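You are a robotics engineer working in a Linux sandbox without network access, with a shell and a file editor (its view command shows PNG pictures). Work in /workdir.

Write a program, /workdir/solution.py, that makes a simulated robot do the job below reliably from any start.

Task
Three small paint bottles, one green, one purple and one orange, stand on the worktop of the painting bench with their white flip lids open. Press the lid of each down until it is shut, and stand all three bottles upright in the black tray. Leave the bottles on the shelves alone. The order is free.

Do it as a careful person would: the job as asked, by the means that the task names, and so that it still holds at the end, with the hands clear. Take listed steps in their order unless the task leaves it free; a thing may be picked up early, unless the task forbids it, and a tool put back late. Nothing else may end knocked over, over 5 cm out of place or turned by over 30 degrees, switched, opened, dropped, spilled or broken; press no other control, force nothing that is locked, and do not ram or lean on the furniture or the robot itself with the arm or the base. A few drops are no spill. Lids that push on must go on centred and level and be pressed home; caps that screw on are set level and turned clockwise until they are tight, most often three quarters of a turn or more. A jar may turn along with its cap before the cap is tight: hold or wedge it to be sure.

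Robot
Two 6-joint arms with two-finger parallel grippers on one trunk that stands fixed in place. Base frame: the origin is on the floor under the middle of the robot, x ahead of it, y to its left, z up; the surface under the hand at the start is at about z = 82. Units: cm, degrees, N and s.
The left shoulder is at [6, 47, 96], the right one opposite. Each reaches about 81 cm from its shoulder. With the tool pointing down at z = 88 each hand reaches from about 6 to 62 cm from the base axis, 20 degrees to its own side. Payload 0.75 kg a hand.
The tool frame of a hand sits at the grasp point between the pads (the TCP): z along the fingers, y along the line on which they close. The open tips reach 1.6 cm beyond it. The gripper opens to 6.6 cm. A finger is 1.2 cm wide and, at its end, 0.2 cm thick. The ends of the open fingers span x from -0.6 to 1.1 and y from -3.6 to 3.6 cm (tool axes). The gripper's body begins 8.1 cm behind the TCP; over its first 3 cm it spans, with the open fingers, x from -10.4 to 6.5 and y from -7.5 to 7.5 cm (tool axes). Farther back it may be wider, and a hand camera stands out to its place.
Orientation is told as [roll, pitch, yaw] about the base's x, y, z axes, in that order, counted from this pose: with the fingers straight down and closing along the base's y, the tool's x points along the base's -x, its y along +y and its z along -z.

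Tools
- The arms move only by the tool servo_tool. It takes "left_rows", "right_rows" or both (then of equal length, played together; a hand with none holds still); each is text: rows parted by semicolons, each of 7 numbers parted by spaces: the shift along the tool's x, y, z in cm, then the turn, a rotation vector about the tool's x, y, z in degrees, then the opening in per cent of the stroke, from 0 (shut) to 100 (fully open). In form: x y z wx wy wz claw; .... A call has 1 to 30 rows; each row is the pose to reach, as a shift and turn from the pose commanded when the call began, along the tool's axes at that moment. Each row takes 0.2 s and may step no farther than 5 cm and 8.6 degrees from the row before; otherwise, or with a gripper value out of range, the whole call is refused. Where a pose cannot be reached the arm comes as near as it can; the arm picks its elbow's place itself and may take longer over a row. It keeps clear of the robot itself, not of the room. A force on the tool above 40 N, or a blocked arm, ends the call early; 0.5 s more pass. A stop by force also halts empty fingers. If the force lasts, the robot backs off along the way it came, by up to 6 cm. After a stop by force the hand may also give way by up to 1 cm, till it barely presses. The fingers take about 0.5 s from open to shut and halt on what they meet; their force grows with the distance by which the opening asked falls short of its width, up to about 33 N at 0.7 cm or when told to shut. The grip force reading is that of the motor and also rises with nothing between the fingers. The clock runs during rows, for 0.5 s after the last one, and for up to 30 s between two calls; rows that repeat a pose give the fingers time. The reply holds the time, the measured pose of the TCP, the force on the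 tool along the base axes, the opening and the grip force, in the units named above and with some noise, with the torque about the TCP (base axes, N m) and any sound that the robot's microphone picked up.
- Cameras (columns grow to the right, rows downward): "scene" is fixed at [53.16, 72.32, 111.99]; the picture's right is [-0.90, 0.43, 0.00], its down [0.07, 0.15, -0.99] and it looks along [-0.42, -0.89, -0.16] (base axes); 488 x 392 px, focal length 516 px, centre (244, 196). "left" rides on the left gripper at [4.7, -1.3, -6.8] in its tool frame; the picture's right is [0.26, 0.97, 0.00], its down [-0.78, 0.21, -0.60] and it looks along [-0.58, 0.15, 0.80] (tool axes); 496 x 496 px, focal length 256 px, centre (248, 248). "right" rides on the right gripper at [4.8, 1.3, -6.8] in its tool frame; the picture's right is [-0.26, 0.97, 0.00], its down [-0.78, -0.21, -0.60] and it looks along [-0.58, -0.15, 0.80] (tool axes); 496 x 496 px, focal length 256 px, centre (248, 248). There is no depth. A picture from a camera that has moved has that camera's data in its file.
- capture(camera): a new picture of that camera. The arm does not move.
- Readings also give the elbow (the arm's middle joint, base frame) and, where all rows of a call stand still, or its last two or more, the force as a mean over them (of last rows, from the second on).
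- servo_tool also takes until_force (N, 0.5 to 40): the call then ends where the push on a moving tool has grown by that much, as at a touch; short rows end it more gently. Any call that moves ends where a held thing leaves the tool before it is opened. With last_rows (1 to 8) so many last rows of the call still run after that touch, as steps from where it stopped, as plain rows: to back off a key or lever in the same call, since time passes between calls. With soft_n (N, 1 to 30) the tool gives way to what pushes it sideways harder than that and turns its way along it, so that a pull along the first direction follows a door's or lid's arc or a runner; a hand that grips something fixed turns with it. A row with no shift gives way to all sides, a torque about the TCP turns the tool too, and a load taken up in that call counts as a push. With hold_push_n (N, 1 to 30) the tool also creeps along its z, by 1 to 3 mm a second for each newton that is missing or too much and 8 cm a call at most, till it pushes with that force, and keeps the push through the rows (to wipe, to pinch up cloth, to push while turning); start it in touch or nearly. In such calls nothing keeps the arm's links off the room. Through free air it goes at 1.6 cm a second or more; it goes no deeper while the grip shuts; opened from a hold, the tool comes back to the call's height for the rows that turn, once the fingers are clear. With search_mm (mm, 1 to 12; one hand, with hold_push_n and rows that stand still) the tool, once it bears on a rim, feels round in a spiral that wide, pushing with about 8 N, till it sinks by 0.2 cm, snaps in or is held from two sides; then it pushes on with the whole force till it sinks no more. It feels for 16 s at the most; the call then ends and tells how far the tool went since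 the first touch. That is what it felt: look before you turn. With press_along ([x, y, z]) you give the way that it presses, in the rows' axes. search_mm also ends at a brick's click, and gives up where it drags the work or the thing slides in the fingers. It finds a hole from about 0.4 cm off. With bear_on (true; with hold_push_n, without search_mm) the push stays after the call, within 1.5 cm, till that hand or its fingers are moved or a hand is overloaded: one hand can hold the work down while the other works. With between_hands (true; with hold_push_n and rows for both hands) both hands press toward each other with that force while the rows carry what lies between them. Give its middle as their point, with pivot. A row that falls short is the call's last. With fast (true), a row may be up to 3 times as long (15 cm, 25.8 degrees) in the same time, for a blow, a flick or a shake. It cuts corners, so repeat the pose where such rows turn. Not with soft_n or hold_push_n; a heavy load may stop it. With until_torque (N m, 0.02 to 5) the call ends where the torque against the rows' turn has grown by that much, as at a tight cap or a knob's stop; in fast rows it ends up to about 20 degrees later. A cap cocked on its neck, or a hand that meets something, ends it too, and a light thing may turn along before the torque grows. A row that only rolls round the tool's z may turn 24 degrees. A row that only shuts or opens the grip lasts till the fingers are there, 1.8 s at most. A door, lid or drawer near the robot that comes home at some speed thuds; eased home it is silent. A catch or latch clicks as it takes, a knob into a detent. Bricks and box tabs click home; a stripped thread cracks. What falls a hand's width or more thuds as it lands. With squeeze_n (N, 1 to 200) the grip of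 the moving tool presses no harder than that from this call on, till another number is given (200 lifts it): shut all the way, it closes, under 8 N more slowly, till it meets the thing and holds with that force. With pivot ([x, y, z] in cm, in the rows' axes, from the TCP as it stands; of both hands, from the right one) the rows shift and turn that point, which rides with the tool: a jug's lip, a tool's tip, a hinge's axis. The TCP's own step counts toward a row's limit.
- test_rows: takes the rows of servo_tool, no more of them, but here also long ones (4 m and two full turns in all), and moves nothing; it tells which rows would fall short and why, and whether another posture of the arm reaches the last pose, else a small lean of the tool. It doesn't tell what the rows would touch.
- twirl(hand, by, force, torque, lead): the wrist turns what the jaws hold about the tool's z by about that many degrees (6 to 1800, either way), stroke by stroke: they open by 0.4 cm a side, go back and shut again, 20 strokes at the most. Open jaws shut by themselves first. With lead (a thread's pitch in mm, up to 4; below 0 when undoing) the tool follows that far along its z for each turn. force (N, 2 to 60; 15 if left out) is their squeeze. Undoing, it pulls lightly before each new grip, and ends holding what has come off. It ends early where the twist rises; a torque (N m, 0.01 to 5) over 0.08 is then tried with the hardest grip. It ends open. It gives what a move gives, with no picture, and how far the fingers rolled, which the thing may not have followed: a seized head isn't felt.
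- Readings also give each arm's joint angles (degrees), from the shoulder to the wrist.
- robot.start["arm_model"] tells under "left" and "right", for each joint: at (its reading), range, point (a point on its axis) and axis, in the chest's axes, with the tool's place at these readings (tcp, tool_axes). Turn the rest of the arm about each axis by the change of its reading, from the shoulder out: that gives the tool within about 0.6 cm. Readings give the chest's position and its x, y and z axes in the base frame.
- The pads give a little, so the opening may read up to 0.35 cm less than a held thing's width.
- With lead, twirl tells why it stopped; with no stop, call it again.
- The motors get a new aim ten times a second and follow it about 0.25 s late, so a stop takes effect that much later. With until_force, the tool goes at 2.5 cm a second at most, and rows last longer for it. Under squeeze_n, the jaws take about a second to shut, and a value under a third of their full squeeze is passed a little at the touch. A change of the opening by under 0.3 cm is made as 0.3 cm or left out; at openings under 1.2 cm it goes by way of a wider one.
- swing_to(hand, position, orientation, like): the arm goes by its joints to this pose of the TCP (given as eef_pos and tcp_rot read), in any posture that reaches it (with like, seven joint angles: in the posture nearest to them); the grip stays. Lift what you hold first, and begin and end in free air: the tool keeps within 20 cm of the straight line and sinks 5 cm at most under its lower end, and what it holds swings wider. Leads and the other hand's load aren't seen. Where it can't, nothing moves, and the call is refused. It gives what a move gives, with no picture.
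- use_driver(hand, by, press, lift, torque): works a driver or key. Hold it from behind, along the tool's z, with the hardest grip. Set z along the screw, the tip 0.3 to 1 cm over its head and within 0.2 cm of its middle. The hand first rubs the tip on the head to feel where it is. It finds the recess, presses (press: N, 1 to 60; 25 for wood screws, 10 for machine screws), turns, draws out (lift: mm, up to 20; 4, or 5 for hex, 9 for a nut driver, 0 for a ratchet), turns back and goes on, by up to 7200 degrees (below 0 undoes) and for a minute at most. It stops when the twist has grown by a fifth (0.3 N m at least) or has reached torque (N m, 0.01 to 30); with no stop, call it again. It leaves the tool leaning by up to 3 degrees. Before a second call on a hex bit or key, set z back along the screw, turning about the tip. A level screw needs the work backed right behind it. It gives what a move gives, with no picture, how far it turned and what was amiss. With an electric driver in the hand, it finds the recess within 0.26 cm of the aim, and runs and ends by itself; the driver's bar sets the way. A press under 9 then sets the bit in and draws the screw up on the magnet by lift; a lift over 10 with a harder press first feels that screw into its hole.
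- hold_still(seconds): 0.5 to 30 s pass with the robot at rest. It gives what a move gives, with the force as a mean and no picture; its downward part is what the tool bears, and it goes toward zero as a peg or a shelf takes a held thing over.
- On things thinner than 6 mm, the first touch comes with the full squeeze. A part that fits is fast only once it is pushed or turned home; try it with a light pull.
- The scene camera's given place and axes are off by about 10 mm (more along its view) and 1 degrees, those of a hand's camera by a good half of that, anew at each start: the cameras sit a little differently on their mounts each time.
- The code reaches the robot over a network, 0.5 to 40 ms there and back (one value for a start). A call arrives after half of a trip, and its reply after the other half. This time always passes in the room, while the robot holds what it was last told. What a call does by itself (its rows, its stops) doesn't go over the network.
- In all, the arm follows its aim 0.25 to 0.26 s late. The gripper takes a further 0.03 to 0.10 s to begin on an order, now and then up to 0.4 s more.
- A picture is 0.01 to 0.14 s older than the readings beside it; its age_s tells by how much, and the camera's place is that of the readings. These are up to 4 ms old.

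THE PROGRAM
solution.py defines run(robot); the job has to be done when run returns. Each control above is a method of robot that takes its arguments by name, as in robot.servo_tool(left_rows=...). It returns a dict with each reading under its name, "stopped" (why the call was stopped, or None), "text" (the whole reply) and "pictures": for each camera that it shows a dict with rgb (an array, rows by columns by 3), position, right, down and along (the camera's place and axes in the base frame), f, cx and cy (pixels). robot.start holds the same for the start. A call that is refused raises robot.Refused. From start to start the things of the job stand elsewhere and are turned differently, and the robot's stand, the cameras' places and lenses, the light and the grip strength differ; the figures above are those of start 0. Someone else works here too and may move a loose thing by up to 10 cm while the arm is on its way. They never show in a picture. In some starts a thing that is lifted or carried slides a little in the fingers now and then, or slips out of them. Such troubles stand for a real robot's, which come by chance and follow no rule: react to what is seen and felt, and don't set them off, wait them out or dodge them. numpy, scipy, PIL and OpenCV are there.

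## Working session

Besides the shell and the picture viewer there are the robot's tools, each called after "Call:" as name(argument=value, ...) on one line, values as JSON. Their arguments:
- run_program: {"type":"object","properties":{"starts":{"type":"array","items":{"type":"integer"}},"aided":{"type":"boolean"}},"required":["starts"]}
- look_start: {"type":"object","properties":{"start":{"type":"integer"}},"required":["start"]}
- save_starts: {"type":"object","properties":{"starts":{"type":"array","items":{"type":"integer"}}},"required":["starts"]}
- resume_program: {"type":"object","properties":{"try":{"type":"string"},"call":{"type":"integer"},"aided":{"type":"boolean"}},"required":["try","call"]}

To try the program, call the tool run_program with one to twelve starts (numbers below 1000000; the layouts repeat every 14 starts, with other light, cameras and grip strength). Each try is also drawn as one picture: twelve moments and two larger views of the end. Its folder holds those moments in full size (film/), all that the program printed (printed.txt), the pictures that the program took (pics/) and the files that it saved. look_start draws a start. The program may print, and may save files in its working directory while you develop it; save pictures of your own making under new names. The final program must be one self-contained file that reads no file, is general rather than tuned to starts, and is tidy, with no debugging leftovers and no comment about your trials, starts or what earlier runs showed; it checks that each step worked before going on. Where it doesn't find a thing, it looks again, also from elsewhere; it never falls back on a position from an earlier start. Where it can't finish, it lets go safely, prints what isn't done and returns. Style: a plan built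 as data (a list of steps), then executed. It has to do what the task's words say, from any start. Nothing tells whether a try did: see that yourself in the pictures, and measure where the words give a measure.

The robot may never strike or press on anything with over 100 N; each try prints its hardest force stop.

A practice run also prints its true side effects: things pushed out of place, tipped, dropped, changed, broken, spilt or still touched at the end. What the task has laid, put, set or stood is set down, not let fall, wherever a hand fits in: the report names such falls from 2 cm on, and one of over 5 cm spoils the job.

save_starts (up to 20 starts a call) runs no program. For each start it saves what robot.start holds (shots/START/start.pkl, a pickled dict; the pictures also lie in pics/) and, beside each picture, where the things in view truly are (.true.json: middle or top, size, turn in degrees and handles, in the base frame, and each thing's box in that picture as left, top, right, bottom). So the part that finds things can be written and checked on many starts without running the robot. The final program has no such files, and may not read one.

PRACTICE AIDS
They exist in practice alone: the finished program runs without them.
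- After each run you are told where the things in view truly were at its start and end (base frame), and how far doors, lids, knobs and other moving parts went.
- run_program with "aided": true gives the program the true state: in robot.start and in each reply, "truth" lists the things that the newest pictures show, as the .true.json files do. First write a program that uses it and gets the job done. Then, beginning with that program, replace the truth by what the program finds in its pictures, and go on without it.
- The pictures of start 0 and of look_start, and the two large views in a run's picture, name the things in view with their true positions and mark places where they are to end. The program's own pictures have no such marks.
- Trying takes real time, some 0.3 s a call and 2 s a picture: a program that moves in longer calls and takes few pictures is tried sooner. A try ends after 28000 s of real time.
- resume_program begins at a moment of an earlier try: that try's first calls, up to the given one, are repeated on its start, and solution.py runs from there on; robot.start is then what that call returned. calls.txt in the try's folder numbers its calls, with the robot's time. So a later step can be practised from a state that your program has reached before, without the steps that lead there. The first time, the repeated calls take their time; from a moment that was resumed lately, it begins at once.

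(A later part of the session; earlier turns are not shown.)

```bash
cd /workdir/dev; cat vision.py models.py
```

```text
# ---------------------------------------------------------------- pictures

TABLE = 82.0
WOOD = np.array([170.0, 128.0, 88.0])               # pictures are balanced so that the worktop reads this
COLOURS = ("green", "orange", "purple")


def ramp(value, zero, one):
    return np.clip((value - zero) / (one - zero), 0.0, 1.0)


def grid(*ranges):
    """All combinations of the given values, one to a row."""
    return np.stack(np.meshgrid(*ranges, indexing="ij"), axis=-1).reshape(-1, len(ranges))


def sample(image, pixels):
    """The image's values at a table (rows by columns by 2) of pixels; zero outside it."""
    table = np.ascontiguousarray(np.clip(pixels, -10, 10000), np.float32)
    return np.concatenate([cv2.remap(image, table[k:k + 30000], None, cv2.INTER_LINEAR)
                           for k in range(0, len(table), 30000)])


class Hull:
    """The outline of a convex thing in a picture."""

    def __init__(self, pixels):
        self.first = cv2.convexHull(np.float32(pixels), returnPoints=False)[:, 0]
        self.second = np.roll(self.first, -1)
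        along = pixels[self.second] - pixels[self.first]
        self.lengths = np.maximum(np.linalg.norm(along, axis=1), 1e-6)
        self.normals = along[:, ::-1] * [1, -1] / self.lengths[:, None]
        self.offsets = (self.normals * pixels[self.first]).sum(axis=1)

    def distance(self, pixels):
        """Pixels to the outline, below zero inside it."""
        return (pixels @ self.normals.T - self.offsets).max(axis=-1)

    def spread(self, spacing):
        """Points along the outline: the corners they lie between, their share of the way, their normals."""
        ends = np.cumsum(self.lengths)
        way = np.arange(0.0, ends[-1], max(spacing, ends[-1] / 300))
        side = np.searchsorted(ends, way, side="right")
        return self.first[side], self.second[side], 1 - (ends[side] - way) / self.lengths[side], self.normals[side]


class Picture:
    """A camera picture, with a map for each kind of surface that matters here."""

    def __init__(self, shot, correction=np.zeros(6)):
        axes = Rotation.from_matrix(np.array([shot["right"], shot["down"], shot["along"]])).as_matrix()
        self.position = np.array(shot["position"]) + correction[:3] @ axes
        self.axes = turn(correction[3:]) @ axes
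        self.focal, self.centre = shot["f"], np.array([shot["cx"], shot["cy"]]) - 0.5
        self.rgb = cv2.GaussianBlur(np.asarray(shot["rgb"], np.float32), (0, 0), 0.7)
        self.clear = np.ones(self.rgb.shape[:2], np.float32)
        balanced = self.rgb * np.float32(WOOD / self.worktop_colour())
        self.tone = np.log(balanced + 25)
        red, green, blue = np.log(balanced + 6).transpose(2, 0, 1)
        light, warm, yellow = balanced[:, :, 1] / np.float32(WOOD[1]), red - green, green - blue
        neutral = ramp(np.abs(warm - 0.01), 0.2, 0.12) * ramp(yellow, -0.3, -0.18) * ramp(light, 0.65, 0.95)
        clipped = ramp(self.rgb.min(axis=2), 225, 245)
        self.white = np.maximum(neutral * ramp(yellow, 0.22, 0.12), clipped)
        self.dark = ramp(light, 1.05, 0.85) * ramp(np.abs(warm + 0.02), 0.22, 0.14) * ramp(np.abs(yellow + 0.03), 0.28, 0.2)
        self.wood = ramp(np.abs(warm - 0.29), 0.17, 0.11) * ramp(np.abs(yellow - 0.37), 0.22, 0.14) * ramp(light, 0.3, 0.45)
        self.paint = {"green": ramp(warm, 0.12, 0.02) * ramp(yellow, 0.25, 0.42) * ramp(light, 1.3, 1.05),
                      "orange": ramp(warm, 0.42, 0.6) * ramp(yellow, 0.42, 0.65),
                      "purple": ramp(warm, -0.1, 0.05) * ramp(yellow, -0.25, -0.6)}
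        self.pale = np.maximum(neutral * ramp(yellow, 0.45, 0.35), clipped)
        self.evidences = {}

    def worktop_colour(self):
        bench = grid(np.arange(24.0, 56.0, 0.5), np.arange(-70.0, 70.0, 0.5), [TABLE])
        seen = sample(self.rgb, self.project(bench)[None])[0]
        for colours in (seen, self.rgb[::4, ::4].reshape(-1, 3)):
            red, green, blue = np.log(colours + 6).T
            brown = (np.abs(red - green - 0.28) < 0.18) & (np.abs(green - blue - 0.4) < 0.24) & (colours[:, 0] > 60)
            if brown.sum() > 200:
                return np.median(colours[brown], axis=0)
        return WOOD

    def project(self, points):
        v = (points - self.position) @ self.axes.T
        return v[..., :2] / np.maximum(v[..., 2:], 0.5) * self.focal + self.centre

    def at_height(self, pixel, height):
        ray = np.append((pixel - self.centre) / self.focal, 1.0) @ self.axes
        return self.position + ray * (height - self.position[2]) / min(ray[2], -0.05)

    def evidence(self, colour):
        """How much each pixel speaks for a bottle's white head, for its body and for its surroundings."""
        if colour not in self.evidences:
            paint = self.paint[colour]
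            self.evidences[colour] = self.clear[:, :, None] * np.dstack(
                [1.4 * self.white + 0.6 * self.pale - 1, np.maximum(1.4 * paint, 0.8 * self.pale) - 0.5,
                 -0.4 * np.maximum(self.pale, paint)])
        return self.evidences[colour]

    def hide(self, points, border):
        """Leave out what a convex thing covers."""
        corners = np.int32(cv2.convexHull(np.float32(self.project(points))))
        cv2.fillConvexPoly(self.clear, corners, 0.0)
        cv2.polylines(self.clear, [corners], True, 0.0, 2 * border + 1)


def fit_outline(picture, shape, sigma, inside, reaches, start=None, outside=None):
    """Fit the numbers of a shape (a list of convex parts) to the edges in a picture.

    'inside' has a map for each part. Returns the numbers and, for each part, how many points
    of its outline were in view and how many of them lay on an edge.
    """
    x = np.zeros(len(sigma)) if start is None else np.array(start, float)
    for reach in reaches:
        parts = shape(x)
        hulls = [Hull(picture.project(part)) for part in parts]
        depths = [np.linalg.norm(part.mean(axis=0) - picture.position) for part in parts]
        bases = np.cumsum([0] + [len(part) for part in parts])
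        corners = picture.project(np.vstack(parts))
        steps = np.arange(-reach - 2, reach + 2.1, 0.5)
        found = []
        for k, hull in enumerate(hulls):
            first, second, share, normals = hull.spread(2.5)
            first, second = first + bases[k], second + bases[k]
            points = corners[first] + share[:, None] * (corners[second] - corners[first])
            lines = points[:, None] + steps[:, None] * normals[:, None]
            clear = sample(picture.clear, lines)
            seen, inner = clear[:, len(steps) // 2] > 0.99, np.zeros(len(points), bool)
            for j, other in enumerate(hulls):
                if j != k:
                    covered = other.distance(points) < 0.5
                    seen &= ~(covered & (depths[j] < depths[k]))
                    inner |= covered
            tone, own = sample(picture.tone, lines), sample(inside[k], lines)
            beyond = 1 - 0.6 * own if outside is None else sample(outside, lines)
            contrast = np.linalg.norm(tone[:, 6:-2] - tone[:, 2:-6], axis=2)
            strength = contrast / (contrast + 0.25) * own[:, :-8] * beyond[:, 8:] * clear[:, 8:] * clear[:, :-8]
            best = (strength * np.exp(-0.5 * (steps[4:-4] / reach) ** 2)).argmax(axis=1)
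            near = np.clip(best[:, None] + np.arange(-3, 4), 0, len(steps) - 9)
            peak = np.take_along_axis(contrast, near, axis=1) ** 4 + 1e-12
            shift = (peak * steps[4:-4][near]).sum(axis=1) / peak.sum(axis=1)
            weight = ramp(strength[np.arange(len(best)), best], 0.05, 0.3) * np.where(inner, 0.4, 1.0)
            found.append([v[seen] for v in (first, second, share, normals, shift, weight, ~inner, np.full(len(best), k))])
        first, second, share, normals, shift, weight, outer, owner = map(np.concatenate, zip(*found))
        slopes = []
        for nudge in np.eye(len(x)) * 0.01:
            moved = (picture.project(np.vstack(shape(x + nudge))) - corners) / 0.01
            slopes.append(((moved[first] + share[:, None] * (moved[second] - moved[first])) * normals).sum(axis=1))
        slopes, change = np.array(slopes).T, np.zeros(len(x))
        for scale in np.geomspace(reach, max(0.8, reach / 4), 5):
            trust = 0.3 * weight / (1 + ((shift - slopes @ change) / scale) ** 2) ** 2 / max(1.0, reach / 3) ** 2
            change = np.linalg.solve(slopes.T * trust @ slopes + np.diag(1 / np.square(sigma)),
                                     slopes.T @ (trust * shift) - x / np.square(sigma))
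        x = x + change
    hits = weight * ramp(np.abs(shift - slopes @ change), 2.0, 1.0)
    return x, np.array([[(outer & (owner == k)).sum(), hits[outer & (owner == k)].sum()] for k in range(len(parts))])


# ---------------------------------------------------------------- the things in the pictures

BENCH_X, BENCH_Y = (20.0, 63.0), (-62.0, 62.0)      # where things are looked for
BOTTLE_HEIGHT, BODY_RADIUS, CAP_RADIUS = 9.1, 1.6, 1.3
CAP_TOP = TABLE + BOTTLE_HEIGHT
LID_OPEN = 100.0
HINGE = np.array([CAP_RADIUS, 0.0, 0.0])


def rings(*radii_and_heights, count=24):
    circle = np.array([heading(360.0 * k / count) for k in range(count)])
    return np.vstack([radius * circle + height * UP for radius, height in radii_and_heights])


def finger_parts(p, rot, width, back=5.6):
    """The two fingers from their tips to some way back, as wedges."""
    tip = np.array([[0.5, 0, TIP], [-0.5, 0, TIP], [0.5, 0.1, TIP], [-0.5, 0.1, TIP]])
    slant = np.array([[0.29, 0.0, -1], [-0.21, 0.03, -1], [0.29, 0.2, -1], [-0.21, 0.2, -1]])
    wedge = np.vstack([tip, tip + back * slant]) + [0, width / 2, 0]
    return [p + wedge * [1, side, 1] @ rot.T for side in (-1, 1)]


class Bottle:
    """A bottle's pose: the middle of its cap's top, its axes (x to the hinge, z up the bottle), its lid's angle."""

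    CAP = rings((CAP_RADIUS, 0.0), (CAP_RADIUS, -1.35))
    BODY = rings((1.2, -1.4), (1.5, -1.9), (BODY_RADIUS, -2.4), (BODY_RADIUS, -BOTTLE_HEIGHT))
    LID = rings((CAP_RADIUS, 0.0), (CAP_RADIUS, 0.8))

    def __init__(self, colour, top, axes, lid):
        self.colour, self.top, self.axes, self.lid = colour, np.array(top, float), axes, lid

    def point(self, local):
        return self.top + np.asarray(local) @ self.axes.T

    def on_lid(self, local, lid=None):
        """Where a point of the lid, given as it lies when shut, is at an angle."""
        return self.point(HINGE + (np.asarray(local) - HINGE) @ turn([0, self.lid if lid is None else lid, 0]).T)

    def parts(self):
        return [self.point(self.CAP), self.point(self.BODY), self.on_lid(self.LID)]

    def spheres(self):
        """Middles of spheres as wide as the bottle that fill it and its lid."""
        return np.vstack([self.point(grid([0], [0], np.arange(-8.0, -0.4, 1.5))), self.on_lid([0, 0, 0.4])])

    def stands(self):
        return self.axes[2, 2] > 0.93

    def upright(self):
        """A standing bottle only seems to lean, by as much as the hand is off its reading."""
        return Bottle(self.colour, self.top, turn([0, 0, angle_of(self.axes[:, 0])]), self.lid)

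    def changed(self, x):
        """This bottle shifted by x[:3], turned about its own axes by x[3:6], its lid opened by x[6]."""
        return Bottle(self.colour, self.top + x[:3], self.axes @ turn(x[3:6]), self.lid + x[6])


def slide_bottle(picture, bottle, reach):
    """Slide the bottle's silhouette over the picture by up to 'reach' cm. Returns the best score and pose."""
    depth = (bottle.top - picture.position) @ picture.axes[2]
    zoom = 8.0 * max(depth, 4.0) / picture.focal
    cap, body, lid = [np.clip(picture.project(part), -200, 700) * zoom for part in bottle.parts()]
    corner = np.vstack([cap, body, lid]).min(axis=0) - 6
    size = np.int32(np.vstack([cap, body, lid]).max(axis=0) + 7 - corner)
    layers = np.zeros((3, size[1], size[0]), np.float32)
    for layer, pixels in zip((0, 1, 0), (cap, body, lid)):
        cv2.fillConvexPoly(layers[layer], np.int32(16 * cv2.convexHull(np.float32(pixels - corner))), 1.0, shift=4)
    whole = layers.max(axis=0)
    layers[1], layers[2] = whole - layers[0], cv2.dilate(whole, np.ones((9, 9))) - whole
    margin = int(8 * reach)
    window = cv2.warpAffine(picture.evidence(bottle.colour), np.c_[zoom * np.eye(2), margin - corner], tuple(size + 2 * margin))
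    scores = cv2.matchTemplate(window, np.dstack(layers), cv2.TM_CCORR) / 64
    row, column = np.unravel_index(scores.argmax(), scores.shape)
    pixel = picture.project(bottle.top) + (np.array([column, row]) - margin) / zoom
    return scores.max(), Bottle(bottle.colour, picture.at_height(pixel, bottle.top[2]), bottle.axes, bottle.lid)


def fit_bottle(picture, bottle, sigma):
    """Refine a pose on the edges. The result's 'support' is the share of its head's outline that was found."""
    body = np.maximum(picture.pale, picture.paint[bottle.colour])
    x, found = fit_outline(picture, lambda x: bottle.changed(x).parts(), sigma,
                           [picture.pale, body, picture.pale], (7, 5, 4, 3, 3))
    fitted = bottle.changed(x)
    fitted.support = (found[0, 1] + found[2, 1]) / (found[0, 0] + found[2, 0] + 3)
    fitted.merit = (2 * found[:, 1] - found[:, 0]) @ [1, 0.3, 1] * np.linalg.norm(fitted.top - picture.position) / 100
    return fitted


def best_bottle(picture, guesses, reach, sigma, tries=4):
    """The best fit from the most promising of some guessed poses, or None if it is not convincing."""
    slid = sorted((slide_bottle(picture, guess, reach) for guess in guesses), key=lambda pair: -pair[0])
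    fits = [fit_bottle(picture, bottle, sigma) for _, bottle in slid[:tries]]
    best = max(fits, key=lambda fit: fit.merit)
    return best if best.support > 0.6 and best.merit > 3 else None


def paint_areas(picture, bottle):
    """For each colour, the square centimetres of it within a bottle's outline."""
    mask = np.zeros(picture.clear.shape, np.float32)
    cap, body, lid = bottle.parts()
    for part, value in ((body, 1.0), (cap, 0.0), (lid, 0.0)):
        cv2.fillConvexPoly(mask, np.int32(cv2.convexHull(np.float32(picture.project(part)))), value)
    pixel = np.linalg.norm(bottle.point([0, 0, -4]) - picture.position) / picture.focal
    return {colour: (mask * picture.clear * paint).sum() * pixel ** 2 for colour, paint in picture.paint.items()}


def likely_places(picture, colour, axis, height, spacing):
    """Score every place on the bench for a bottle with this axis and its cap at this height."""
    tops = grid(np.arange(*BENCH_X, spacing), np.arange(*BENCH_Y, spacing), [height])
    tops = tops[sample(picture.white * picture.clear, picture.project(tops[:, None] - 0.3 * axis))[:, 0] > 0.3]
    if not len(tops):
        return []
    side = np.cross(picture.position - tops, axis)
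    side /= np.linalg.norm(side, axis=1, keepdims=True) + 1e-6
    frames = np.stack([np.broadcast_to(-axis, side.shape), side, np.cross(axis, side)], axis=1)

    def at(image, downs, across, front):
        return sample(image, picture.project(tops[:, None] + grid(downs, across, [front]) @ frames))

    evidence, downs = picture.evidence(colour), np.arange(2.8, 8.5, 0.4)
    paint = np.sort(at(picture.paint[colour] * picture.clear, downs, [-0.9, 0, 0.9], 1.4), axis=1)[:, -5:].mean(axis=1)
    scores = (at(evidence, [0, 0.8], [-0.9, 0, 0.9], 0)[..., 0].mean(axis=1) + paint
              + at(evidence, downs[::2], [-1, 0, 1], 0)[..., 1].mean(axis=1)
              + 3 * at(evidence, [0.5, 3, 5, 7], [-2.4, 2.4], 0)[..., 2].mean(axis=1))
    return [(scores[k], tops[k], axis) for k in np.argsort(-scores)[:40] if paint[k] > 0.15]


def find_bottle(picture, colour, lids, lying=False):
    """Search the whole picture for the bottle of a colour, its lid at one of the given angles."""
    if lying:
        places = [place for angle in range(0, 360, 12)
                  for place in likely_places(picture, colour, heading(angle), TABLE + BODY_RADIUS, 0.7)]
    else:
        places = likely_places(picture, colour, UP, CAP_TOP, 0.4)
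    tried = []
    for score, top, axis in sorted(places, key=lambda place: -place[0]):
        if score < 0.6 or len(tried) == 3:
            break
        if any(np.linalg.norm(top - other) < 2.5 for other in tried):
            continue
        tried.append(top)
        axes = turn([0, 0, angle_of(axis)]) @ turn([0, 90 * lying, 0])
        guesses = [Bottle(colour, top, axes @ turn([0, 0, angle]), lid)
                   for lid in lids for angle in (range(0, 360, 15) if lid else [0])]
        bottle = best_bottle(picture, guesses, 1.2, [1, 1, 0.6, 4, 4, 15, 3])
        if bottle:
            areas = paint_areas(picture, bottle)
            if areas[colour] > 0.15 and colour == max(areas, key=areas.get):
                return bottle
    return None


class Tray:
    """The tray's pose: the middle of its underside and its axes (x along it)."""

    LENGTH, WIDTH, HEIGHT, FLOOR = 22.0, 14.0, 2.5, 0.4

    def __init__(self, middle, axes):
        self.middle, self.axes = np.array(middle, float), axes

    def point(self, local):
        return self.middle + np.asarray(local) @ self.axes.T

    def parts(self):
        corner = rings((1.0, 0.0), count=16) @ turn([0, 0, 11.25])
        rim = corner + np.sign(corner) * [self.LENGTH / 2 - 1, self.WIDTH / 2 - 1, 0]
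        return [self.point(np.vstack([rim + self.HEIGHT * UP, rim - 0.2 * np.sign(corner)]))]

    def holds(self, points, margin=0.0):
        local = np.abs((points - self.middle) @ self.axes)
        return (local[..., 0] < self.LENGTH / 2 + margin) & (local[..., 1] < self.WIDTH / 2 + margin)

    def upright(self):
        return Tray([*self.middle[:2], TABLE], turn([0, 0, angle_of(self.axes[:, 0])]))

    def changed(self, x):
        return Tray(self.middle + x[:3], self.axes @ turn(x[3:]))


def fit_tray(picture, tray, needed):
    """Refine a pose on the rim's edges; None if they are not found or less than 'needed' of the rim is in view."""
    x, found = fit_outline(picture, lambda x: tray.changed(x).parts(), [2, 2, 0.7, 3, 3, 6], [picture.dark],
                           (24, 16, 10, 6, 4, 3), outside=1 - picture.dark)
    fitted = tray.changed(x)
    fitted.support = found[0, 1] / (found[0, 0] + 10)
    corners = fitted.parts()[0][1:16:4]
    in_view = sample(picture.clear, picture.project(np.linspace(corners, np.roll(corners, 1, axis=0), 12))).mean()
    return fitted if fitted.support > 0.6 and in_view >= needed else None


def find_tray(picture):
    """Search the picture for a dark rectangle with worktop around it."""
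    xs, ys = np.arange(BENCH_X[0] - 15, BENCH_X[1] + 15, 0.5), np.arange(BENCH_Y[0] - 15, BENCH_Y[1] + 15, 0.5)
    plane = grid(xs, ys, [TABLE + 2]).reshape(len(xs), len(ys), 3)
    maps = np.dstack([picture.dark - picture.wood, picture.wood - 0.7 * picture.dark]) * picture.clear[:, :, None]
    flat = sample(maps, picture.project(plane))
    steps, guesses = np.arange(-15, 15.1, 0.5), []
    for angle in range(0, 180, 6):
        local = np.abs(grid(steps, steps, [0]) @ turn([0, 0, angle])).reshape(len(steps), len(steps), 3)
        out = np.maximum(local[..., 0] - Tray.LENGTH / 2, local[..., 1] - Tray.WIDTH / 2)
        template = np.float32(np.dstack([(out < 0) * np.where(out > -2, 1, 0.4), (out > 0) * (out < 2)]))
        scores = cv2.matchTemplate(flat, template / template.sum(), cv2.TM_CCORR)
        row, column = np.unravel_index(scores.argmax(), scores.shape)
        guesses.append((scores.max(), Tray([xs[row] + 15, ys[column] + 15, TABLE], turn([0, 0, angle]))))
    score, tray = max(guesses, key=lambda pair: pair[0])
    return fit_tray(picture, tray, 0.7) if score > 0.35 else None
```

```bash
cd /workdir/dev; cat task.py
```

```text
# ---------------------------------------------------------------- the hands

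TRAVEL_HEIGHT = 96.5            # a travelling hand stays above this, clear of all that stands on the bench
HAND_BOXES = np.array([[[-10.4, -7.5, -30.0], [6.5, 7.5, -8.1]], [[2.7, -3.3, -8.1], [6.7, 3.3, -5.8]]])
HAND_CORNERS = np.vstack([grid(box[:, 0], box[:, 1], box[1:, 2]) for box in HAND_BOXES])


def box_distance(points, boxes):
    outside = np.maximum(boxes[:, None, 0] - points, points - boxes[:, None, 1]).clip(min=0)
    return np.linalg.norm(outside, axis=2).min()


class Hand(Arm):
    """An arm with its camera."""

    def __init__(self, robot, side):
        super().__init__(robot, side)
        shot = robot.start["pictures"][side]
        self.camera = self.rot.T @ (np.array(shot["position"]) - self.p)
        self.sight = self.rot.T @ unit(np.array(shot["along"]) - 0.5 * np.array(shot["down"]))
        self.correction = np.zeros(6)
        self.rest = np.array([30.0, 45.0 * np.sign(self.kin.shoulder[1]), 110.0])

    def shot(self):
        return self.robot.capture(camera=self.side)["pictures"][self.side]

    def picture(self):
        picture = Picture(self.shot(), self.correction)
        for finger in finger_parts(self.p, self.rot, self.width, back=7.5):
            picture.hide(finger, 3)
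        return picture

    def calibrate(self, pictures):
        """Find how the camera sits from where the open fingers show. Returns whether they were found."""
        picture = pictures[-1]
        picture.tone = np.max([other.tone for other in pictures], axis=0)
        dark = ramp(picture.tone[:, :, 0], math.log(125), math.log(100))
        fingers = finger_parts(self.p, self.rot, self.width)
        picture.clear[:] = 0
        for finger in fingers:
            cv2.circle(picture.clear, np.int32(picture.project(finger[0])), 120, 1.0, -1)

        def shape(x):
            return [picture.position + ((finger - picture.position) @ picture.axes.T - x[:3]) @ turn(x[3:]).T @ picture.axes
                    for finger in fingers]

        fits = [fit_outline(picture, shape, [0.4, 0.4, 1.0, 0.5, 0.5, 0.5], [dark, dark], (40, 25, 12, 6, 3, 3),
                            start=[0, 0, depth, 0, 0, 0]) for depth in (-1.5, 0.0, 1.5)]
        self.correction, found = max(fits, key=lambda fit: fit[1][:, 1].sum())
        return (found[:, 1] > 0.8 * found[:, 0] + 1).all()

    def reaches(self, p, rot, margin=3.0):
        return self.kin.margin(self.kin.solve(p, rot)) > margin

    def bearing(self, p):
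        return angle_of(p - self.kin.shoulder)

    def distance(self, p):
        return np.linalg.norm((p - self.kin.shoulder)[:2])

    def raised(self, p, rot):
        """The pose lifted to travel height, and drawn in as far as that takes."""
        lowest = p[2] + min((HAND_CORNERS @ rot[2]).min(), TIP * rot[2, 2] - 3.6 * abs(rot[2, 1]))
        p = p + UP * max(0.0, TRAVEL_HEIGHT - lowest)
        for back in np.arange(0.0, 10.0, 0.5):
            if self.reaches(p - back * heading(self.bearing(p)), rot, 0.5):
                return p - back * heading(self.bearing(p)), rot
        return p, rot

    def travel(self, p, rot, **options):
        """Go to a pose over the tops of everything."""
        first, last = self.raised(self.p, self.rot), self.raised(p, rot)
        a, b = self.kin.solve(*first, self.q), self.kin.solve(*last)
        if self.kin.margin(a) < 0 or self.kin.margin(b) < 0:
            raise Trouble("a pose is out of the %s arm's reach" % self.side)
        count = 1 + int(max(np.linalg.norm(last[0] - first[0]) / 3.0, np.abs(b - a).max() / 7.0))
        poses = [self.raised(*self.kin.pose(q)) for q in np.linspace(a, b, count + 1)]
        poses += [(point, rot) for point in np.linspace(last[0], p, 2 + int(np.linalg.norm(last[0] - p) / 1.5))[1:]]
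        self.expect(self.follow(poses, **options))

    def go(self, p, rot=None, **options):
        self.expect(self.move(p, rot, **options))

    def expect(self, stopped):
        if stopped:
            raise Trouble("the %s arm was stopped: %s" % (self.side, stopped))

    def back_out(self, distance):
        """Draw the fingers straight back, as far of the way as the arm can."""
        for way in np.arange(distance, 0.0, -1.0):
            if self.reaches(self.p - way * self.rot[:, 2], self.rot, 0.5):
                return self.go(self.p - way * self.rot[:, 2], step=1.2)

    def park(self):
        if np.linalg.norm(self.p - self.rest) > 3:
            self.travel(self.rest, tool_axes(0), opening=FULL_OPENING)

    def view(self, target, distance, slant, swing=0.0):
        """Put the camera where the target shows above the fingers, seen at a slant from the vertical."""
        for more in range(0, 45, 5):
            rot = tool_axes(self.bearing(target) + swing, 10.0 - slant - more)
            p, _ = self.raised(target - rot @ (distance * self.sight + self.camera), rot)
            if self.reaches(p, rot):
                return self.travel(p, rot, opening=FULL_OPENING)
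        raise Trouble("the %s camera cannot be brought to bear" % self.side)


# ---------------------------------------------------------------- the job

SURVEY = [(38, 22), (38, -24), (36, 0), (49, 22), (49, -26), (38, 42), (38, -44), (50, 0), (52, 42), (52, -44),
          (27, 20), (27, -20), (27, 0)]
LID_ANGLES = (0.0, 30.0, 45.0, 60.0, 80.0, LID_OPEN, 125.0)
LID_SHUT, LID_PRESSABLE, LID_FOLDED = 12.0, 56.0, 42.0
PINCH_OPENING, GRASP_OPENING = 4.8, 5.2
GRASP_DEPTH = 3.2               # the TCP takes the bottle this far under the cap's top
CARRY_HEIGHT = TABLE + 4.2      # of the bottle's foot: just over the tray's rim
GROUND = grid(np.arange(10.0, 76.0), np.arange(-70.0, 71.0), [TABLE]).reshape(66, 141, 3)


class Job:
    """What is known about the bench, and the steps of the work."""

    def __init__(self, robot):
        self.hands = [Hand(robot, "left"), Hand(robot, "right")]
        self.bottles, self.tray = {}, None
        self.pressed, self.placed = set(), set()
        self.bare = np.zeros(GROUND.shape[:2], np.float32)
        self.free = np.zeros_like(self.bare)

    # ------------------------------------------------------------ looking

    def take(self, hand):
        """Make room for a hand by parking the other."""
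        for other in self.hands:
            if other is not hand:
                other.park()
        return hand

    def hands_for(self, p):
        return sorted(self.hands, key=lambda hand: hand.distance(p))

    def look(self, hand):
        """Take a picture, and add what it shows of bare worktop to the map of free room."""
        picture = hand.picture()
        near = np.linalg.norm(GROUND - picture.position, axis=2) < 55
        self.bare = np.maximum(self.bare, near * sample(picture.wood * picture.clear, picture.project(GROUND)))
        for bottle in self.bottles.values():
            self.bare[np.linalg.norm((GROUND - bottle.top)[..., :2], axis=2) < 3.5] = 1
        known = self.bare if self.tray is None else np.maximum(self.bare, self.tray.holds(GROUND, 2.0))
        self.free = cv2.distanceTransform(np.uint8(cv2.blur(known, (3, 3)) > 0.45), cv2.DIST_L2, 5)
        return picture

    def free_room(self, points):
        """How far the worktop is bare around some points (rows by columns by 3)."""
        return sample(self.free, (points - GROUND[0, 0])[..., 1::-1])

    def note(self, picture, colours):
        """Search a picture for standing bottles and the tray. Returns the names of what it shows."""
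        seen = set()
        for colour in colours:
            bottle = find_bottle(picture, colour, (0.0, 45.0, LID_OPEN))
            if bottle and np.linalg.norm(bottle.top - picture.position) < 45:
                self.bottles[colour] = bottle.upright()
                seen.add(colour)
        tray = find_tray(picture)
        if tray:
            self.tray = tray.upright()
            seen.add("tray")
        return seen

    def search(self, names, near=None):
        """Look over the bench, from one place after another, until all these things were seen."""
        missing = set(names)
        spots = [np.array([x, y, TABLE + 4]) for x, y in SURVEY]
        if near is not None:
            spots = sorted(spots + [np.array([*near[:2], TABLE + 4])], key=lambda spot: np.linalg.norm(spot - near))
        for spot in spots:
            hand = self.take(self.hands_for(spot)[0])
            hand.view(spot, 34.0, 35.0)
            missing -= self.note(self.look(hand), COLOURS)
            if not missing:
                return
        raise Trouble("not found: " + ", ".join(sorted(missing)))

    def track(self, picture, colour, reach, lids=None, swing=12):
        """Find a standing bottle again near where it was; None if it is not there."""
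        old = self.bottles[colour]
        guesses = [Bottle(colour, old.top, old.axes @ turn([0, 0, angle]), lid) for lid in lids or [old.lid]
                   for angle in (np.arange(-swing, swing + 1, 12) if lid > LID_SHUT else [0])]
        new = best_bottle(picture, guesses, reach, [1, 1, 0.8, 3.5, 3.5, 12, 8], tries=6)
        if new is None or not new.stands():
            return None
        areas = paint_areas(picture, new)
        if max(areas.values()) > 2 * areas[colour] + 1:
            return None
        self.bottles[colour] = new.upright()
        return self.bottles[colour]

    def inspect(self, colour):
        """Look closely at a bottle, searching for it if need be."""
        for swing in (0, 35, -35):
            if colour in self.bottles:
                top = self.bottles[colour].top
                hand = self.take(self.hands_for(top)[0])
                hand.view(top - 1.5 * UP, 17.0, 28.0, swing)
                picture = self.look(hand)
                self.note(picture, COLOURS)
                bottle = self.track(picture, colour, 3.0, LID_ANGLES, 180)
                if bottle and np.linalg.norm(bottle.top - top) < 4:
                    return bottle
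                if bottle:
                    continue
            self.search([colour], near=self.bottles.pop(colour).top if colour in self.bottles else None)
        raise Trouble("the %s bottle could not be made out" % colour)

    def aim(self, hand, colour, pose_for, gaps, opening, lids=None):
        """Close in on a pose at a bottle, along the fingers, looking again at each of the gaps left."""
        p, rot = pose_for(self.bottles[colour])
        self.take(hand).travel(p - gaps[0] * rot[:, 2], rot, opening=opening)
        for gap in gaps:
            for _ in range(3):
                old, picture = self.bottles[colour], self.look(hand)
                if gap == gaps[0]:
                    self.note(picture, [other for other in COLOURS if other != colour])
                new = self.track(picture, colour, 3.0 if gap == gaps[0] else 1.5, lids)
                if new is None:
                    raise Trouble("the %s bottle is not where it was" % colour)
                if abs(new.lid - old.lid) > 20:
                    raise Trouble("the %s bottle's lid is not as it was" % colour)
                p, rot = pose_for(new)
                off = np.linalg.norm(np.cross(p - hand.p, rot[:, 2]))
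                if off < 0.7:
                    break
                hand.go(p - gap * rot[:, 2], rot, step=1.2)
            if self.cost(hand, [(p, rot)], colour, opening, slack=0.5) == math.inf:
                raise Trouble("there is no room for the hand at the %s bottle" % colour)
            left = gaps[gaps.index(gap) + 1] if gap != gaps[-1] else 0.0
            hand.go(p - left * rot[:, 2], rot, step=1.0, within=0.15)
        return new

    # ------------------------------------------------------------ planning

    def cost(self, hand, poses, colour, opening, slack=0.0, carried=False):
        """How awkward the worst of some poses at a bottle is; infinite if one is out of reach or touches something."""
        half = opening / 2
        boxes = np.vstack([HAND_BOXES, [[[-1.2, -half - 0.8, -2.0], [1.5, half + 0.8, TIP]],
                                        [[-2.4, -half - 2.0, -8.1], [3.2, half + 2.0, -2.0]]]])
        worst, q = 0.0, None
        for p, rot in poses:
            q = hand.kin.solve(p, rot, q)
            margin = hand.kin.margin(q)
            if margin < 4 - 6 * slack:
                return math.inf
            corners = p + HAND_CORNERS @ rot.T
            gap = min([corners[:, 2].min() - TABLE - 2.0]
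                      + [box_distance((bottle.spheres() - p) @ rot, HAND_BOXES if name == colour else boxes) - BODY_RADIUS
                         for name, bottle in self.bottles.items() if not (carried and name == colour)])
            if gap < 0.7 - slack:
                return math.inf
            clutter = ramp(self.free_room(corners[None])[0], 3.0, 0.0) * ramp(corners[:, 0], 25.0, 30.0)
            low = ramp(corners[:, 2], 95.0, 88.0) * (0.2 + clutter)
            worst = max(worst, 15 * ramp(margin, 14.0, 4.0) + 25 * ramp(gap, 2.0, 0.5) + 40 * low.max())
        return worst

    @staticmethod
    def pinch_pose(bottle, flip, lean, roll):
        """Fingers on both sides of the lid; the hand leans toward the hinge and rolls in the lid's plane."""
        normal = bottle.axes @ turn([0, bottle.lid, 0]) @ UP
        rot = turn(roll * normal) @ bottle.axes @ turn([0, lean, 0]) @ turn([0, 0, flip]) @ TOOL_DOWN
        return bottle.on_lid([0, 0, 0.4]) - 1.0 * rot[:, 2], rot

    @staticmethod
    def folded(bottle, p, rot, angle):
        hinge, swing = bottle.point(HINGE), turn(-angle * bottle.axes[:, 1])
        return hinge + swing @ (p - hinge), swing @ rot

    def plan_fold(self, bottle):
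        """The best way to swing the lid forward: the hand, its pinch and the angle of the stroke."""
        needed, options = min(bottle.lid - LID_FOLDED, 65.0), []
        for hand in self.hands:
            for pinch in grid([0, 180], np.arange(-30, 51, 5), [0, -15, 15, -30, 30]):
                p, rot = self.pinch_pose(bottle, *pinch)
                if not hand.reaches(p, rot):
                    continue
                for stroke in {needed, min(needed, 42.0), min(needed, 30.0), min(needed, 20.0)}:
                    bias = (abs(pinch[1] - stroke / 2) / 2 + abs(pinch[2]) + pinch[0] / 60 + 2 * (needed - stroke)
                            + hand.distance(p) / 2)
                    options.append((bias, hand, pinch, stroke, p, rot))
        best = (math.inf,)
        for bias, hand, pinch, stroke, p, rot in sorted(options, key=lambda option: option[0]):
            if bias >= best[0]:
                break
            arc = [self.folded(bottle, p, rot, angle) for angle in np.linspace(0, stroke, 4)]
            poses = [(p - 6.5 * rot[:, 2], rot)] + arc + [(arc[-1][0] - 3 * arc[-1][1][:, 2], arc[-1][1])]
            total = bias + self.cost(hand, poses, bottle.colour, PINCH_OPENING)
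            if total < best[0]:
                best = total, hand, pinch, stroke
        if best[0] == math.inf:
            raise Trouble("no hand can get at the %s bottle's lid" % bottle.colour)
        return best[1:]

    @staticmethod
    def press_pose(bottle, rot, lid):
        """The shut fingers' tip on the lid's top, near its front."""
        normal = bottle.axes @ turn([0, lid, 0]) @ UP
        tip = bottle.on_lid([-0.55, 0, 0.8], lid) + normal * (np.abs(normal @ rot) @ [0.5, 0.15, 0])
        return tip - TIP * rot[:, 2], rot

    def plan_press(self, bottle):
        best = (math.inf,)
        for lean, swing in grid([0, 10, 20, 30, 40, 50], np.arange(-180, 180, 15)):
            for hand in self.hands:
                rot = tool_axes(hand.bearing(bottle.top) + swing, -lean)
                bias = lean + abs(swing) / 15 + 12 * abs(rot[:, 1] @ bottle.axes[:, 1]) + hand.distance(bottle.top) / 2
                if bias < best[0]:
                    first, last = self.press_pose(bottle, rot, bottle.lid), self.press_pose(bottle, rot, 0.0)
                    poses = [(first[0] - 6 * rot[:, 2], rot), first, (last[0] - 2 * UP, rot)]
                    total = bias + self.cost(hand, poses, bottle.colour, 0.0)
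                    if total < best[0]:
                        best = total, hand, rot
        if best[0] == math.inf:
            raise Trouble("no hand can press the %s bottle's lid" % bottle.colour)
        return best[1:]

    def best_yaw(self, hand, colour, p, lean, carried):
        """The cheapest turn of a leaning hand that comes to, or leaves, a bottle at this place."""
        best = (math.inf, None)
        for swing in sorted(np.arange(-120, 121, 15), key=abs):
            if abs(swing) / 10 < best[0]:
                rot = tool_axes(hand.bearing(p) + swing, -lean)
                poses = [(p - 8 * rot[:, 2], rot), (p - 4 * rot[:, 2], rot), (p - 0.5 * UP, rot), (p + 4.5 * UP, rot)]
                total = abs(swing) / 10 + self.cost(hand, poses, colour, GRASP_OPENING, carried=carried)
                if total < best[0]:
                    best = total, rot
        return best

    def tray_spots(self, hand, colour):
        """Free spots in the tray, the best first: room is kept on the near side for bottles still to come."""
        others = [bottle for name, bottle in self.bottles.items() if name != colour]
        waiting = [other for other in others if not self.tray.holds(other.top)]
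        own = sum(self.hands_for(other.top)[0] is hand for other in waiting)

        def is_free(spot):
            return all(np.linalg.norm((spot - other.top)[:2]) > 5.0 for other in others)

        row = sorted((self.tray.point([x, 0, Tray.FLOOR]) for x in (-6.3, 0, 6.3)), key=hand.distance)
        row = [spot for spot in row if is_free(spot)] or row
        wanted = row[min(own, len(row) - 1)]
        spots = self.tray.point(grid(np.linspace(-6.3, 6.3, 5), [-2.8, 0, 2.8], [Tray.FLOOR]))
        return sorted(((5 * np.linalg.norm(spot - wanted), spot) for spot in spots if is_free(spot)), key=lambda pair: pair[0])

    def plan_carry(self, bottle):
        """The hand, and its turn at the grasp, with which a bottle can go into the tray."""
        best = (math.inf,)
        for lean in range(10, 56, 5):
            for hand in self.hands:
                if lean >= best[0]:
                    break
                cost, rot = self.best_yaw(hand, bottle.colour, bottle.top - GRASP_DEPTH * UP, lean, False)
                for bias, spot in self.tray_spots(hand, bottle.colour):
                    if lean + cost + bias < best[0]:
                        p = spot + (BOTTLE_HEIGHT - GRASP_DEPTH) * UP
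                        total = lean + cost + bias + self.best_yaw(hand, bottle.colour, p, lean, True)[0]
                        if total < best[0]:
                            best = total, hand, rot, lean
        if best[0] == math.inf:
            raise Trouble("no hand can take the %s bottle to the tray" % bottle.colour)
        return best[1:]

    def plan_drop(self, hand, colour, lean):
        """The spot in the tray for the held bottle and the hand's turn there."""
        best = (math.inf,)
        for bias, spot in self.tray_spots(hand, colour):
            if bias < best[0]:
                cost, rot = self.best_yaw(hand, colour, spot + (BOTTLE_HEIGHT - GRASP_DEPTH) * UP, lean, True)
                if bias + cost < best[0]:
                    best = bias + cost, spot, rot
        if best[0] == math.inf:
            raise Trouble("no spot in the tray can be reached")
        return best[1:]

    def route(self, hand, colour, p, rot):
        """Poses that take a held bottle to another place at its height, round other things."""
        vias = np.vstack([(hand.p + p) / 2, grid(np.arange(22.0, 60.0, 2), np.arange(-56.0, 57.0, 2), [p[2]])])
        shares = np.linspace(0, 1, 16)[:, None]
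        ways = np.concatenate([hand.p + shares * (vias - hand.p)[:, None], vias[:, None] + shares * (p - vias)[:, None]], axis=1)
        toll = 1 + 3 * ramp(self.free_room(ways), 5.0, 1.0)
        for name, other in self.bottles.items():
            if name != colour:
                gaps = np.linalg.norm(ways[:, :, None, :2] - other.spheres()[:, :2], axis=3).min(axis=2)
                toll += 8 * ramp(gaps, 6.5, 4.5) + 200 * ramp(gaps, 4.8, 3.8)
        lengths = np.linalg.norm(np.diff(ways, axis=1), axis=2)
        swing = turn_of(rot @ hand.rot.T)
        for k in np.argsort((lengths * toll[:, 1:]).sum(axis=1))[:150]:
            along = np.append(0, np.cumsum(lengths[k] + 1e-6))
            count = 2 + int(max(along[-1] / 1.5, np.linalg.norm(swing) / 5))
            eased = (1 - np.cos(np.linspace(0, math.pi, count + 1)[1:])) / 2
            poses = [(np.array([np.interp(share * along[-1], along, ways[k, :, axis]) for axis in range(3)]),
                      turn(share * swing) @ hand.rot) for share in eased]
            if self.cost(hand, poses, colour, 2 * BODY_RADIUS, slack=0.5, carried=True) < math.inf:
                return poses
        raise Trouble("there is no way to carry the %s bottle" % colour)

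    # ------------------------------------------------------------ handling

    def fold(self, bottle):
        """Swing the lid forward between the fingers: pushed from behind, it would tip the bottle over."""
        hand, pinch, stroke = self.plan_fold(bottle)
        bottle = self.aim(hand, bottle.colour, lambda seen: self.pinch_pose(seen, *pinch), (6.5, 2.0), PINCH_OPENING)
        hand.grip(0.0, squeeze_n=15)
        if 1.8 < hand.width < 3.0:
            arc = [self.folded(bottle, hand.p, hand.rot, angle) for angle in np.linspace(0, stroke, 2 + int(stroke / 3.5))[1:]]
            hand.expect(hand.follow([(p - min(0.3, 0.15 * (k + 1)) * UP, rot) for k, (p, rot) in enumerate(arc)], free=False))
            bottle.lid -= stroke
        hand.grip(PINCH_OPENING)
        hand.back_out(5.0)

    def press(self, bottle):
        """Press the lid down along its arc with the shut fingers until it clicks."""
        hand, rot = self.plan_press(bottle)

        def above(seen):
            return self.press_pose(seen, rot, seen.lid)[0] + 0.8 * UP, rot

        lids = [max(0.0, bottle.lid + change) for change in (-12, 0, 12)]
        self.take(hand).travel(above(bottle)[0] - 3.0 * rot[:, 2], rot, opening=FULL_OPENING)
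        bottle = self.track(self.look(hand), bottle.colour, 3.0, lids)
        if bottle is None or bottle.lid > LID_PRESSABLE + 4:
            raise Trouble("the lid is not ready to be pressed")
        hand.go(above(bottle)[0] - 2.0 * rot[:, 2], rot, opening=0.0, step=0.7, rest=4)
        hand.go(*above(bottle), step=0.7, within=0.15)
        clicks = hand.clicks
        arc = [self.press_pose(bottle, rot, lid) for lid in np.linspace(bottle.lid, 0.0, 2 + int(abs(bottle.lid) / 5))]
        hand.expect(hand.follow(arc + [(arc[-1][0] - 0.3 * UP, rot)], free=False))
        for depth in (0.7, 1.1, 1.5, 1.9):
            if hand.clicks > clicks or hand.p[2] - arc[-1][0][2] + depth > 1.7:
                break
            hand.expect(hand.follow([(arc[-1][0] - depth * UP, rot)], free=False))
        self.pressed.add(bottle.colour)
        bottle.lid = 0.0
        hand.forget_command()
        hand.go(hand.p + 3.0 * UP, step=0.8)

    def held(self, hand, picture, grasp):
        """The held bottle's pose, from how it was last seen in the tool's frame."""
        guess = Bottle(grasp.colour, hand.p + hand.rot @ grasp.top, hand.rot @ grasp.axes, grasp.lid)
        return guess

    def carry(self, bottle):
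        colour = bottle.colour
        hand, rot, lean = self.plan_carry(bottle)
        bottle = self.aim(hand, colour, lambda seen: (seen.top - GRASP_DEPTH * UP, rot), (8.0,), GRASP_OPENING)
        hand.grip(0.0, squeeze_n=20)
        if not 2.6 < hand.width < 3.6:
            raise Trouble("the %s bottle was missed" % colour)
        grasp = Bottle(colour, hand.rot.T @ (bottle.top - hand.p), hand.rot.T @ bottle.axes, bottle.lid)
        hand.go(hand.p + (CARRY_HEIGHT - TABLE) * UP, step=1.0)
        self.held(hand, self.look(hand), grasp)
        spot, rot = self.plan_drop(hand, colour, lean)
        hand.expect(hand.follow(self.route(hand, colour, np.array([*spot[:2], hand.p[2]]), rot)))
        picture = self.look(hand)
        self.held(hand, picture, grasp)
        fit_tray(picture, self.tray, 0.2)
        p = spot + (BOTTLE_HEIGHT - GRASP_DEPTH) * UP
        hand.go(p + 1.2 * UP, rot, step=1.0)
        hand.move(p - 0.8 * UP, rot, step=0.3, free=False, until_force=6)
        self.bottles[colour] = Bottle(colour, hand.p + hand.rot @ grasp.top, hand.rot @ grasp.axes, 0.0).upright()
        hand.grip(GRASP_OPENING)
        hand.back_out(8.0)

    # ------------------------------------------------------------ the steps

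    def calibrate_cameras(self):
        for hand in self.hands:
            hand.park()
        for hand in self.hands:
            pictures = []
            for yaw, pitch in ((0, 0), (-35, -12), (25, 10), (-60, 5)):
                hand.travel(hand.rest, tool_axes(yaw * np.sign(hand.rest[1]), pitch), opening=FULL_OPENING)
                pictures.append(Picture(hand.shot()))
                if len(pictures) > 1 and hand.calibrate(pictures):
                    break

    def find_things(self):
        self.search(set(COLOURS + ("tray",)) - set(self.bottles))

    def shut_lid(self, colour):
        for _ in range(6):
            bottle = self.inspect(colour)
            if bottle.lid < LID_SHUT and colour in self.pressed:
                return
            if bottle.lid > LID_PRESSABLE:
                self.fold(bottle)
            else:
                self.press(bottle)
        raise Trouble("the %s bottle's lid is not shut" % colour)

    def stand_in_tray(self, colour):
        for _ in range(3):
            bottle = self.inspect(colour)
            if self.tray.holds(bottle.top, -BODY_RADIUS):
                return
            self.carry(bottle)
        raise Trouble("the %s bottle is not in the tray" % colour)

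    def clear_hands(self):
        for hand in self.hands:
            hand.park()

    def recover(self):
        for hand in self.hands:
            if hand.p[2] < TRAVEL_HEIGHT:
                hand.grip(max(hand.opening, GRASP_OPENING))
                hand.back_out(6.0)


def run(robot):
    job = Job(robot)
    plan = [(job.calibrate_cameras,), (job.find_things,)]
    plan += [(job.shut_lid, colour) for colour in COLOURS]
    plan += [(job.stand_in_tray, colour) for colour in COLOURS]
    plan += [(job.clear_hands,)]
    for step, *arguments in plan:
        for attempt in range(3):
            try:
                step(*arguments)
                break
            except (Trouble, robot.Refused) as trouble:
                print("%s %s: %s" % (step.__name__, " ".join(arguments), trouble))
                job.recover()
```

```bash
cd /workdir/dev; cat dbg.py show.py data.py; ls /workdir/runs /workdir/runs/007*
```

```text
import pickle as _pk, functools as _ft, time as _tm
np.set_printoptions(suppress=True,linewidth=200,precision=2)
_out=open('log.txt','w'); _PICS=[]; _S={'truth':None,'t':0,'n':0}
def log(*a):
    _out.write('%6.1f '%_S['t']+' '.join(str(np.round(x,2)) if isinstance(x,(np.ndarray,float,np.floating)) else str(x) for x in a)+'\n'); _out.flush()
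def _desc(v):
    if isinstance(v,Bottle): return '<%s %s h%.0f lid%.0f tilt%.0f%s>'%(v.colour,np.round(v.top,1),angle_of(v.axes[:,0]),v.lid,math.degrees(math.acos(min(1,v.axes[2,2]))),' s%.2f m%.0f'%(v.support,v.merit) if hasattr(v,'merit') else '')
    if isinstance(v,Tray): return '<tray %s %.0f s%.2f>'%(np.round(v.middle,1),angle_of(v.axes[:,0]),getattr(v,'support',0))
    if isinstance(v,Arm): return v.side
    if isinstance(v,Picture): return 'pic%d'%getattr(v,'n',-1)
    if isinstance(v,np.ndarray) and v.shape==(3,3): return 'R(yaw%.0f lean%.0f)'%(angle_of(-v[:,0]),math.degrees(math.acos(min(1,-v[2,2]))))
    if isinstance(v,(tuple,list)): return '('+' '.join(map(_desc,v[:5]))+')'
    if isinstance(v,(float,np.floating,np.ndarray)): return str(np.round(v,1))
    if callable(v) or isinstance(v,Job): return ''
    return str(v)
def _truth(p,rad=7):
    s=''
    for t in _S['truth'] or []:
        if ('lid' in t['name'] or 'bottle' in t['name']) and np.hypot(*(np.array(t['centre'][:2])-p[:2]))<rad and t['centre'][2]<105:
            s+=f" lid {t['now']}" if 'lid' in t['name'] else f" btl {t['centre']} tilt {t['tilt']} h {wrap(t['yaw']+90)}"
    return s
def _wrap(owner,name,enter=False):
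    get=owner.get if isinstance(owner,dict) else lambda n:getattr(owner,n,None)
    f=get(name)
    if f is None: return
    @_ft.wraps(f)
    def g(*a,**k):
        if enter: log('>>',name,*map(_desc,a))
        t=_tm.process_time()
        try: r=f(*a,**k)
        except Trouble as e: log('!!',name,e); raise
        pics=[x for x in a if isinstance(x,Picture)]
        if pics and isinstance(r,(Bottle,Tray)) and hasattr(pics[0],'n'): _PICS[pics[0].n]['fits'].append((name,r.parts()))
        if not enter and not (name.startswith('find_') and r is None): log('  ',name,*[_desc(x) for x in a if not isinstance(x,list)][:4],'->',_desc(r),'%.1fs'%(_tm.process_time()-t))
        return r
    if isinstance(owner,dict): owner[name]=g
    else: setattr(owner,name,g)
for _n in ('fold','press','carry','search','inspect','shut_lid','stand_in_tray','recover','set_up','stand_up','lay_round','set_aside','check','put_down'): _wrap(Job,_n,True)
for _n in ('plan_fold','plan_press','plan_carry','plan_drop','held','plan_stand_up'): _wrap(Job,_n)
for _n in ('best_bottle','fit_tray'): _wrap(globals(),_n)
_wrap(Hand,'calibrate')
_read=Arm.read
def _read2(self,reply):
    _read(self,reply); _S['t']=reply['time']; _S['truth']=reply.get('truth'); _S['n']+=1
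    heard=[l for l in reply.get('text','').split('\n') if 'heard' in l]
    if self.p[2]<99 or heard or reply.get('stopped'): log('      .',self.side[0],self.p,reply[self.side+'_tcp_rot'],'w',self.width,'f',reply[self.side+'_contact_force'],_truth(self.p),*heard,reply.get('stopped') or '')
Arm.read=_read2
_shot=Hand.shot
def _shot2(self):
    r=self.robot.capture(camera=self.side); pic=r['pictures'][self.side]
    _PICS.append(dict(side=self.side,pic=pic,p=self.p.copy(),rot=self.rot.copy(),width=self.width,q=self.q.copy(),truth=r.get('truth'),corr=self.correction.copy(),fits=[],t=_S['t']))
    return pic
Hand.shot=_shot2
_picture=Hand.picture
def _picture2(self):
    P=_picture(self); P.n=len(_PICS)-1; return P
Hand.picture=_picture2
_run=run
def run(robot):
    try: _run(robot)
    finally: _pk.dump(_PICS,open('pics.pkl','wb'))
import sys,pickle
sys.path.insert(0,'/workdir/dev')
from data import *
from lib import *
# show.py RUN zoom/full n n n ...
run=sys.argv[1]; mode=sys.argv[2]; L=pickle.load(open('/workdir/runs/%s/pics.pkl'%run,'rb')); ims=[]
for n in map(int,sys.argv[3:]):
    e=L[n]; P=Picture(e['pic'],e['corr'])
    if mode=='full': M=np.array([[1.,0,0],[0,1,0]]); size=496
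    else:
        fs=[f for f in e['fits'] if len(f[1])==3]
        c=P.project(fs[-1][1][0].mean(0)) if fs else np.array([248,120]); M=np.array([[2.5,0,160-2.5*c[0]],[0,2.5,190-2.5*c[1]]]); size=320
    im=cv2.warpAffine(e['pic']['rgb'],M,(size,size),flags=cv2.INTER_CUBIC)
    for name,parts in (e['fits'] if mode=='full' else fs[-1:]):
        for part,col in zip(parts,((255,0,0),(0,255,255),(0,0,255))):
            cv2.polylines(im,[np.int32(cv2.convexHull(np.float32(np.clip(P.project(part),-2000,2000)*M[0,0]+M[:,2]))*16)],True,col,1,cv2.LINE_AA,4)
    ims.append(label(im,'pic%d t=%.0f'%(n,e['t'])))
sheet(ims,cols=min(len(ims),4 if mode=='full' else 6))
import pickle,glob,numpy as np,cv2
def load(pat='/workdir/runs/006_*'):
    out=[]
    for d in sorted(glob.glob(pat)):
        try: L=pickle.load(open(d+'/pics.pkl','rb'))
        except Exception: continue
        for i,e in enumerate(L):
            e['run']=d.split('/')[-1]; e['i']=i; out.append(e)
    return out
def sheet(ims,out='/workdir/view/a.png',cols=6):
    h=max(i.shape[0] for i in ims); w=max(i.shape[1] for i in ims)
    ims=[cv2.copyMakeBorder(i,0,h-i.shape[0],0,w-i.shape[1],0) for i in ims]
    while len(ims)%cols: ims.append(ims[0]*0)
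    cv2.imwrite(out,np.vstack([np.hstack(ims[i:i+cols]) for i in range(0,len(ims),cols)])[:,:,::-1])
def label(im,t):
    im=np.ascontiguousarray(im); cv2.putText(im,t,(3,12),0,0.4,(255,255,0),1); return im
def draw(P,b,half=75,zoom=2,text='',extra=None):
    c=np.int32(P.project(b.point([0,0,-1.0])))
    M=np.array([[zoom,0,(half-c[0])*zoom],[0,zoom,(half-c[1])*zoom]],float)
    im=cv2.warpAffine(np.uint8(np.clip(P.rgb*(0.6+0.4*P.clear[:,:,None]),0,255)),M,(2*half*zoom,)*2,flags=cv2.INTER_CUBIC)
    for part,col in zip(b.parts(),((255,0,0),(0,255,255),(0,0,255))):
        px=P.project(part)*zoom+M[:,2]
        cv2.polylines(im,[np.int32(cv2.convexHull(np.float32(px))*16)],True,col,1,cv2.LINE_AA,4)
    return label(im,text)
/workdir/runs:
002_start0
003_start0
004_start0
005_start0
006_start1
006_start13
006_start2
006_start4
006_start6
006_start9
007_start0
007_start4

/workdir/runs/007_start0:
calls.txt
film
film.png
log.txt
pics
pics.pkl
printed.txt
solution.py

/workdir/runs/007_start4:
calls.txt
film
film.png
log.txt
pics
pics.pkl
printed.txt
solution.py
```

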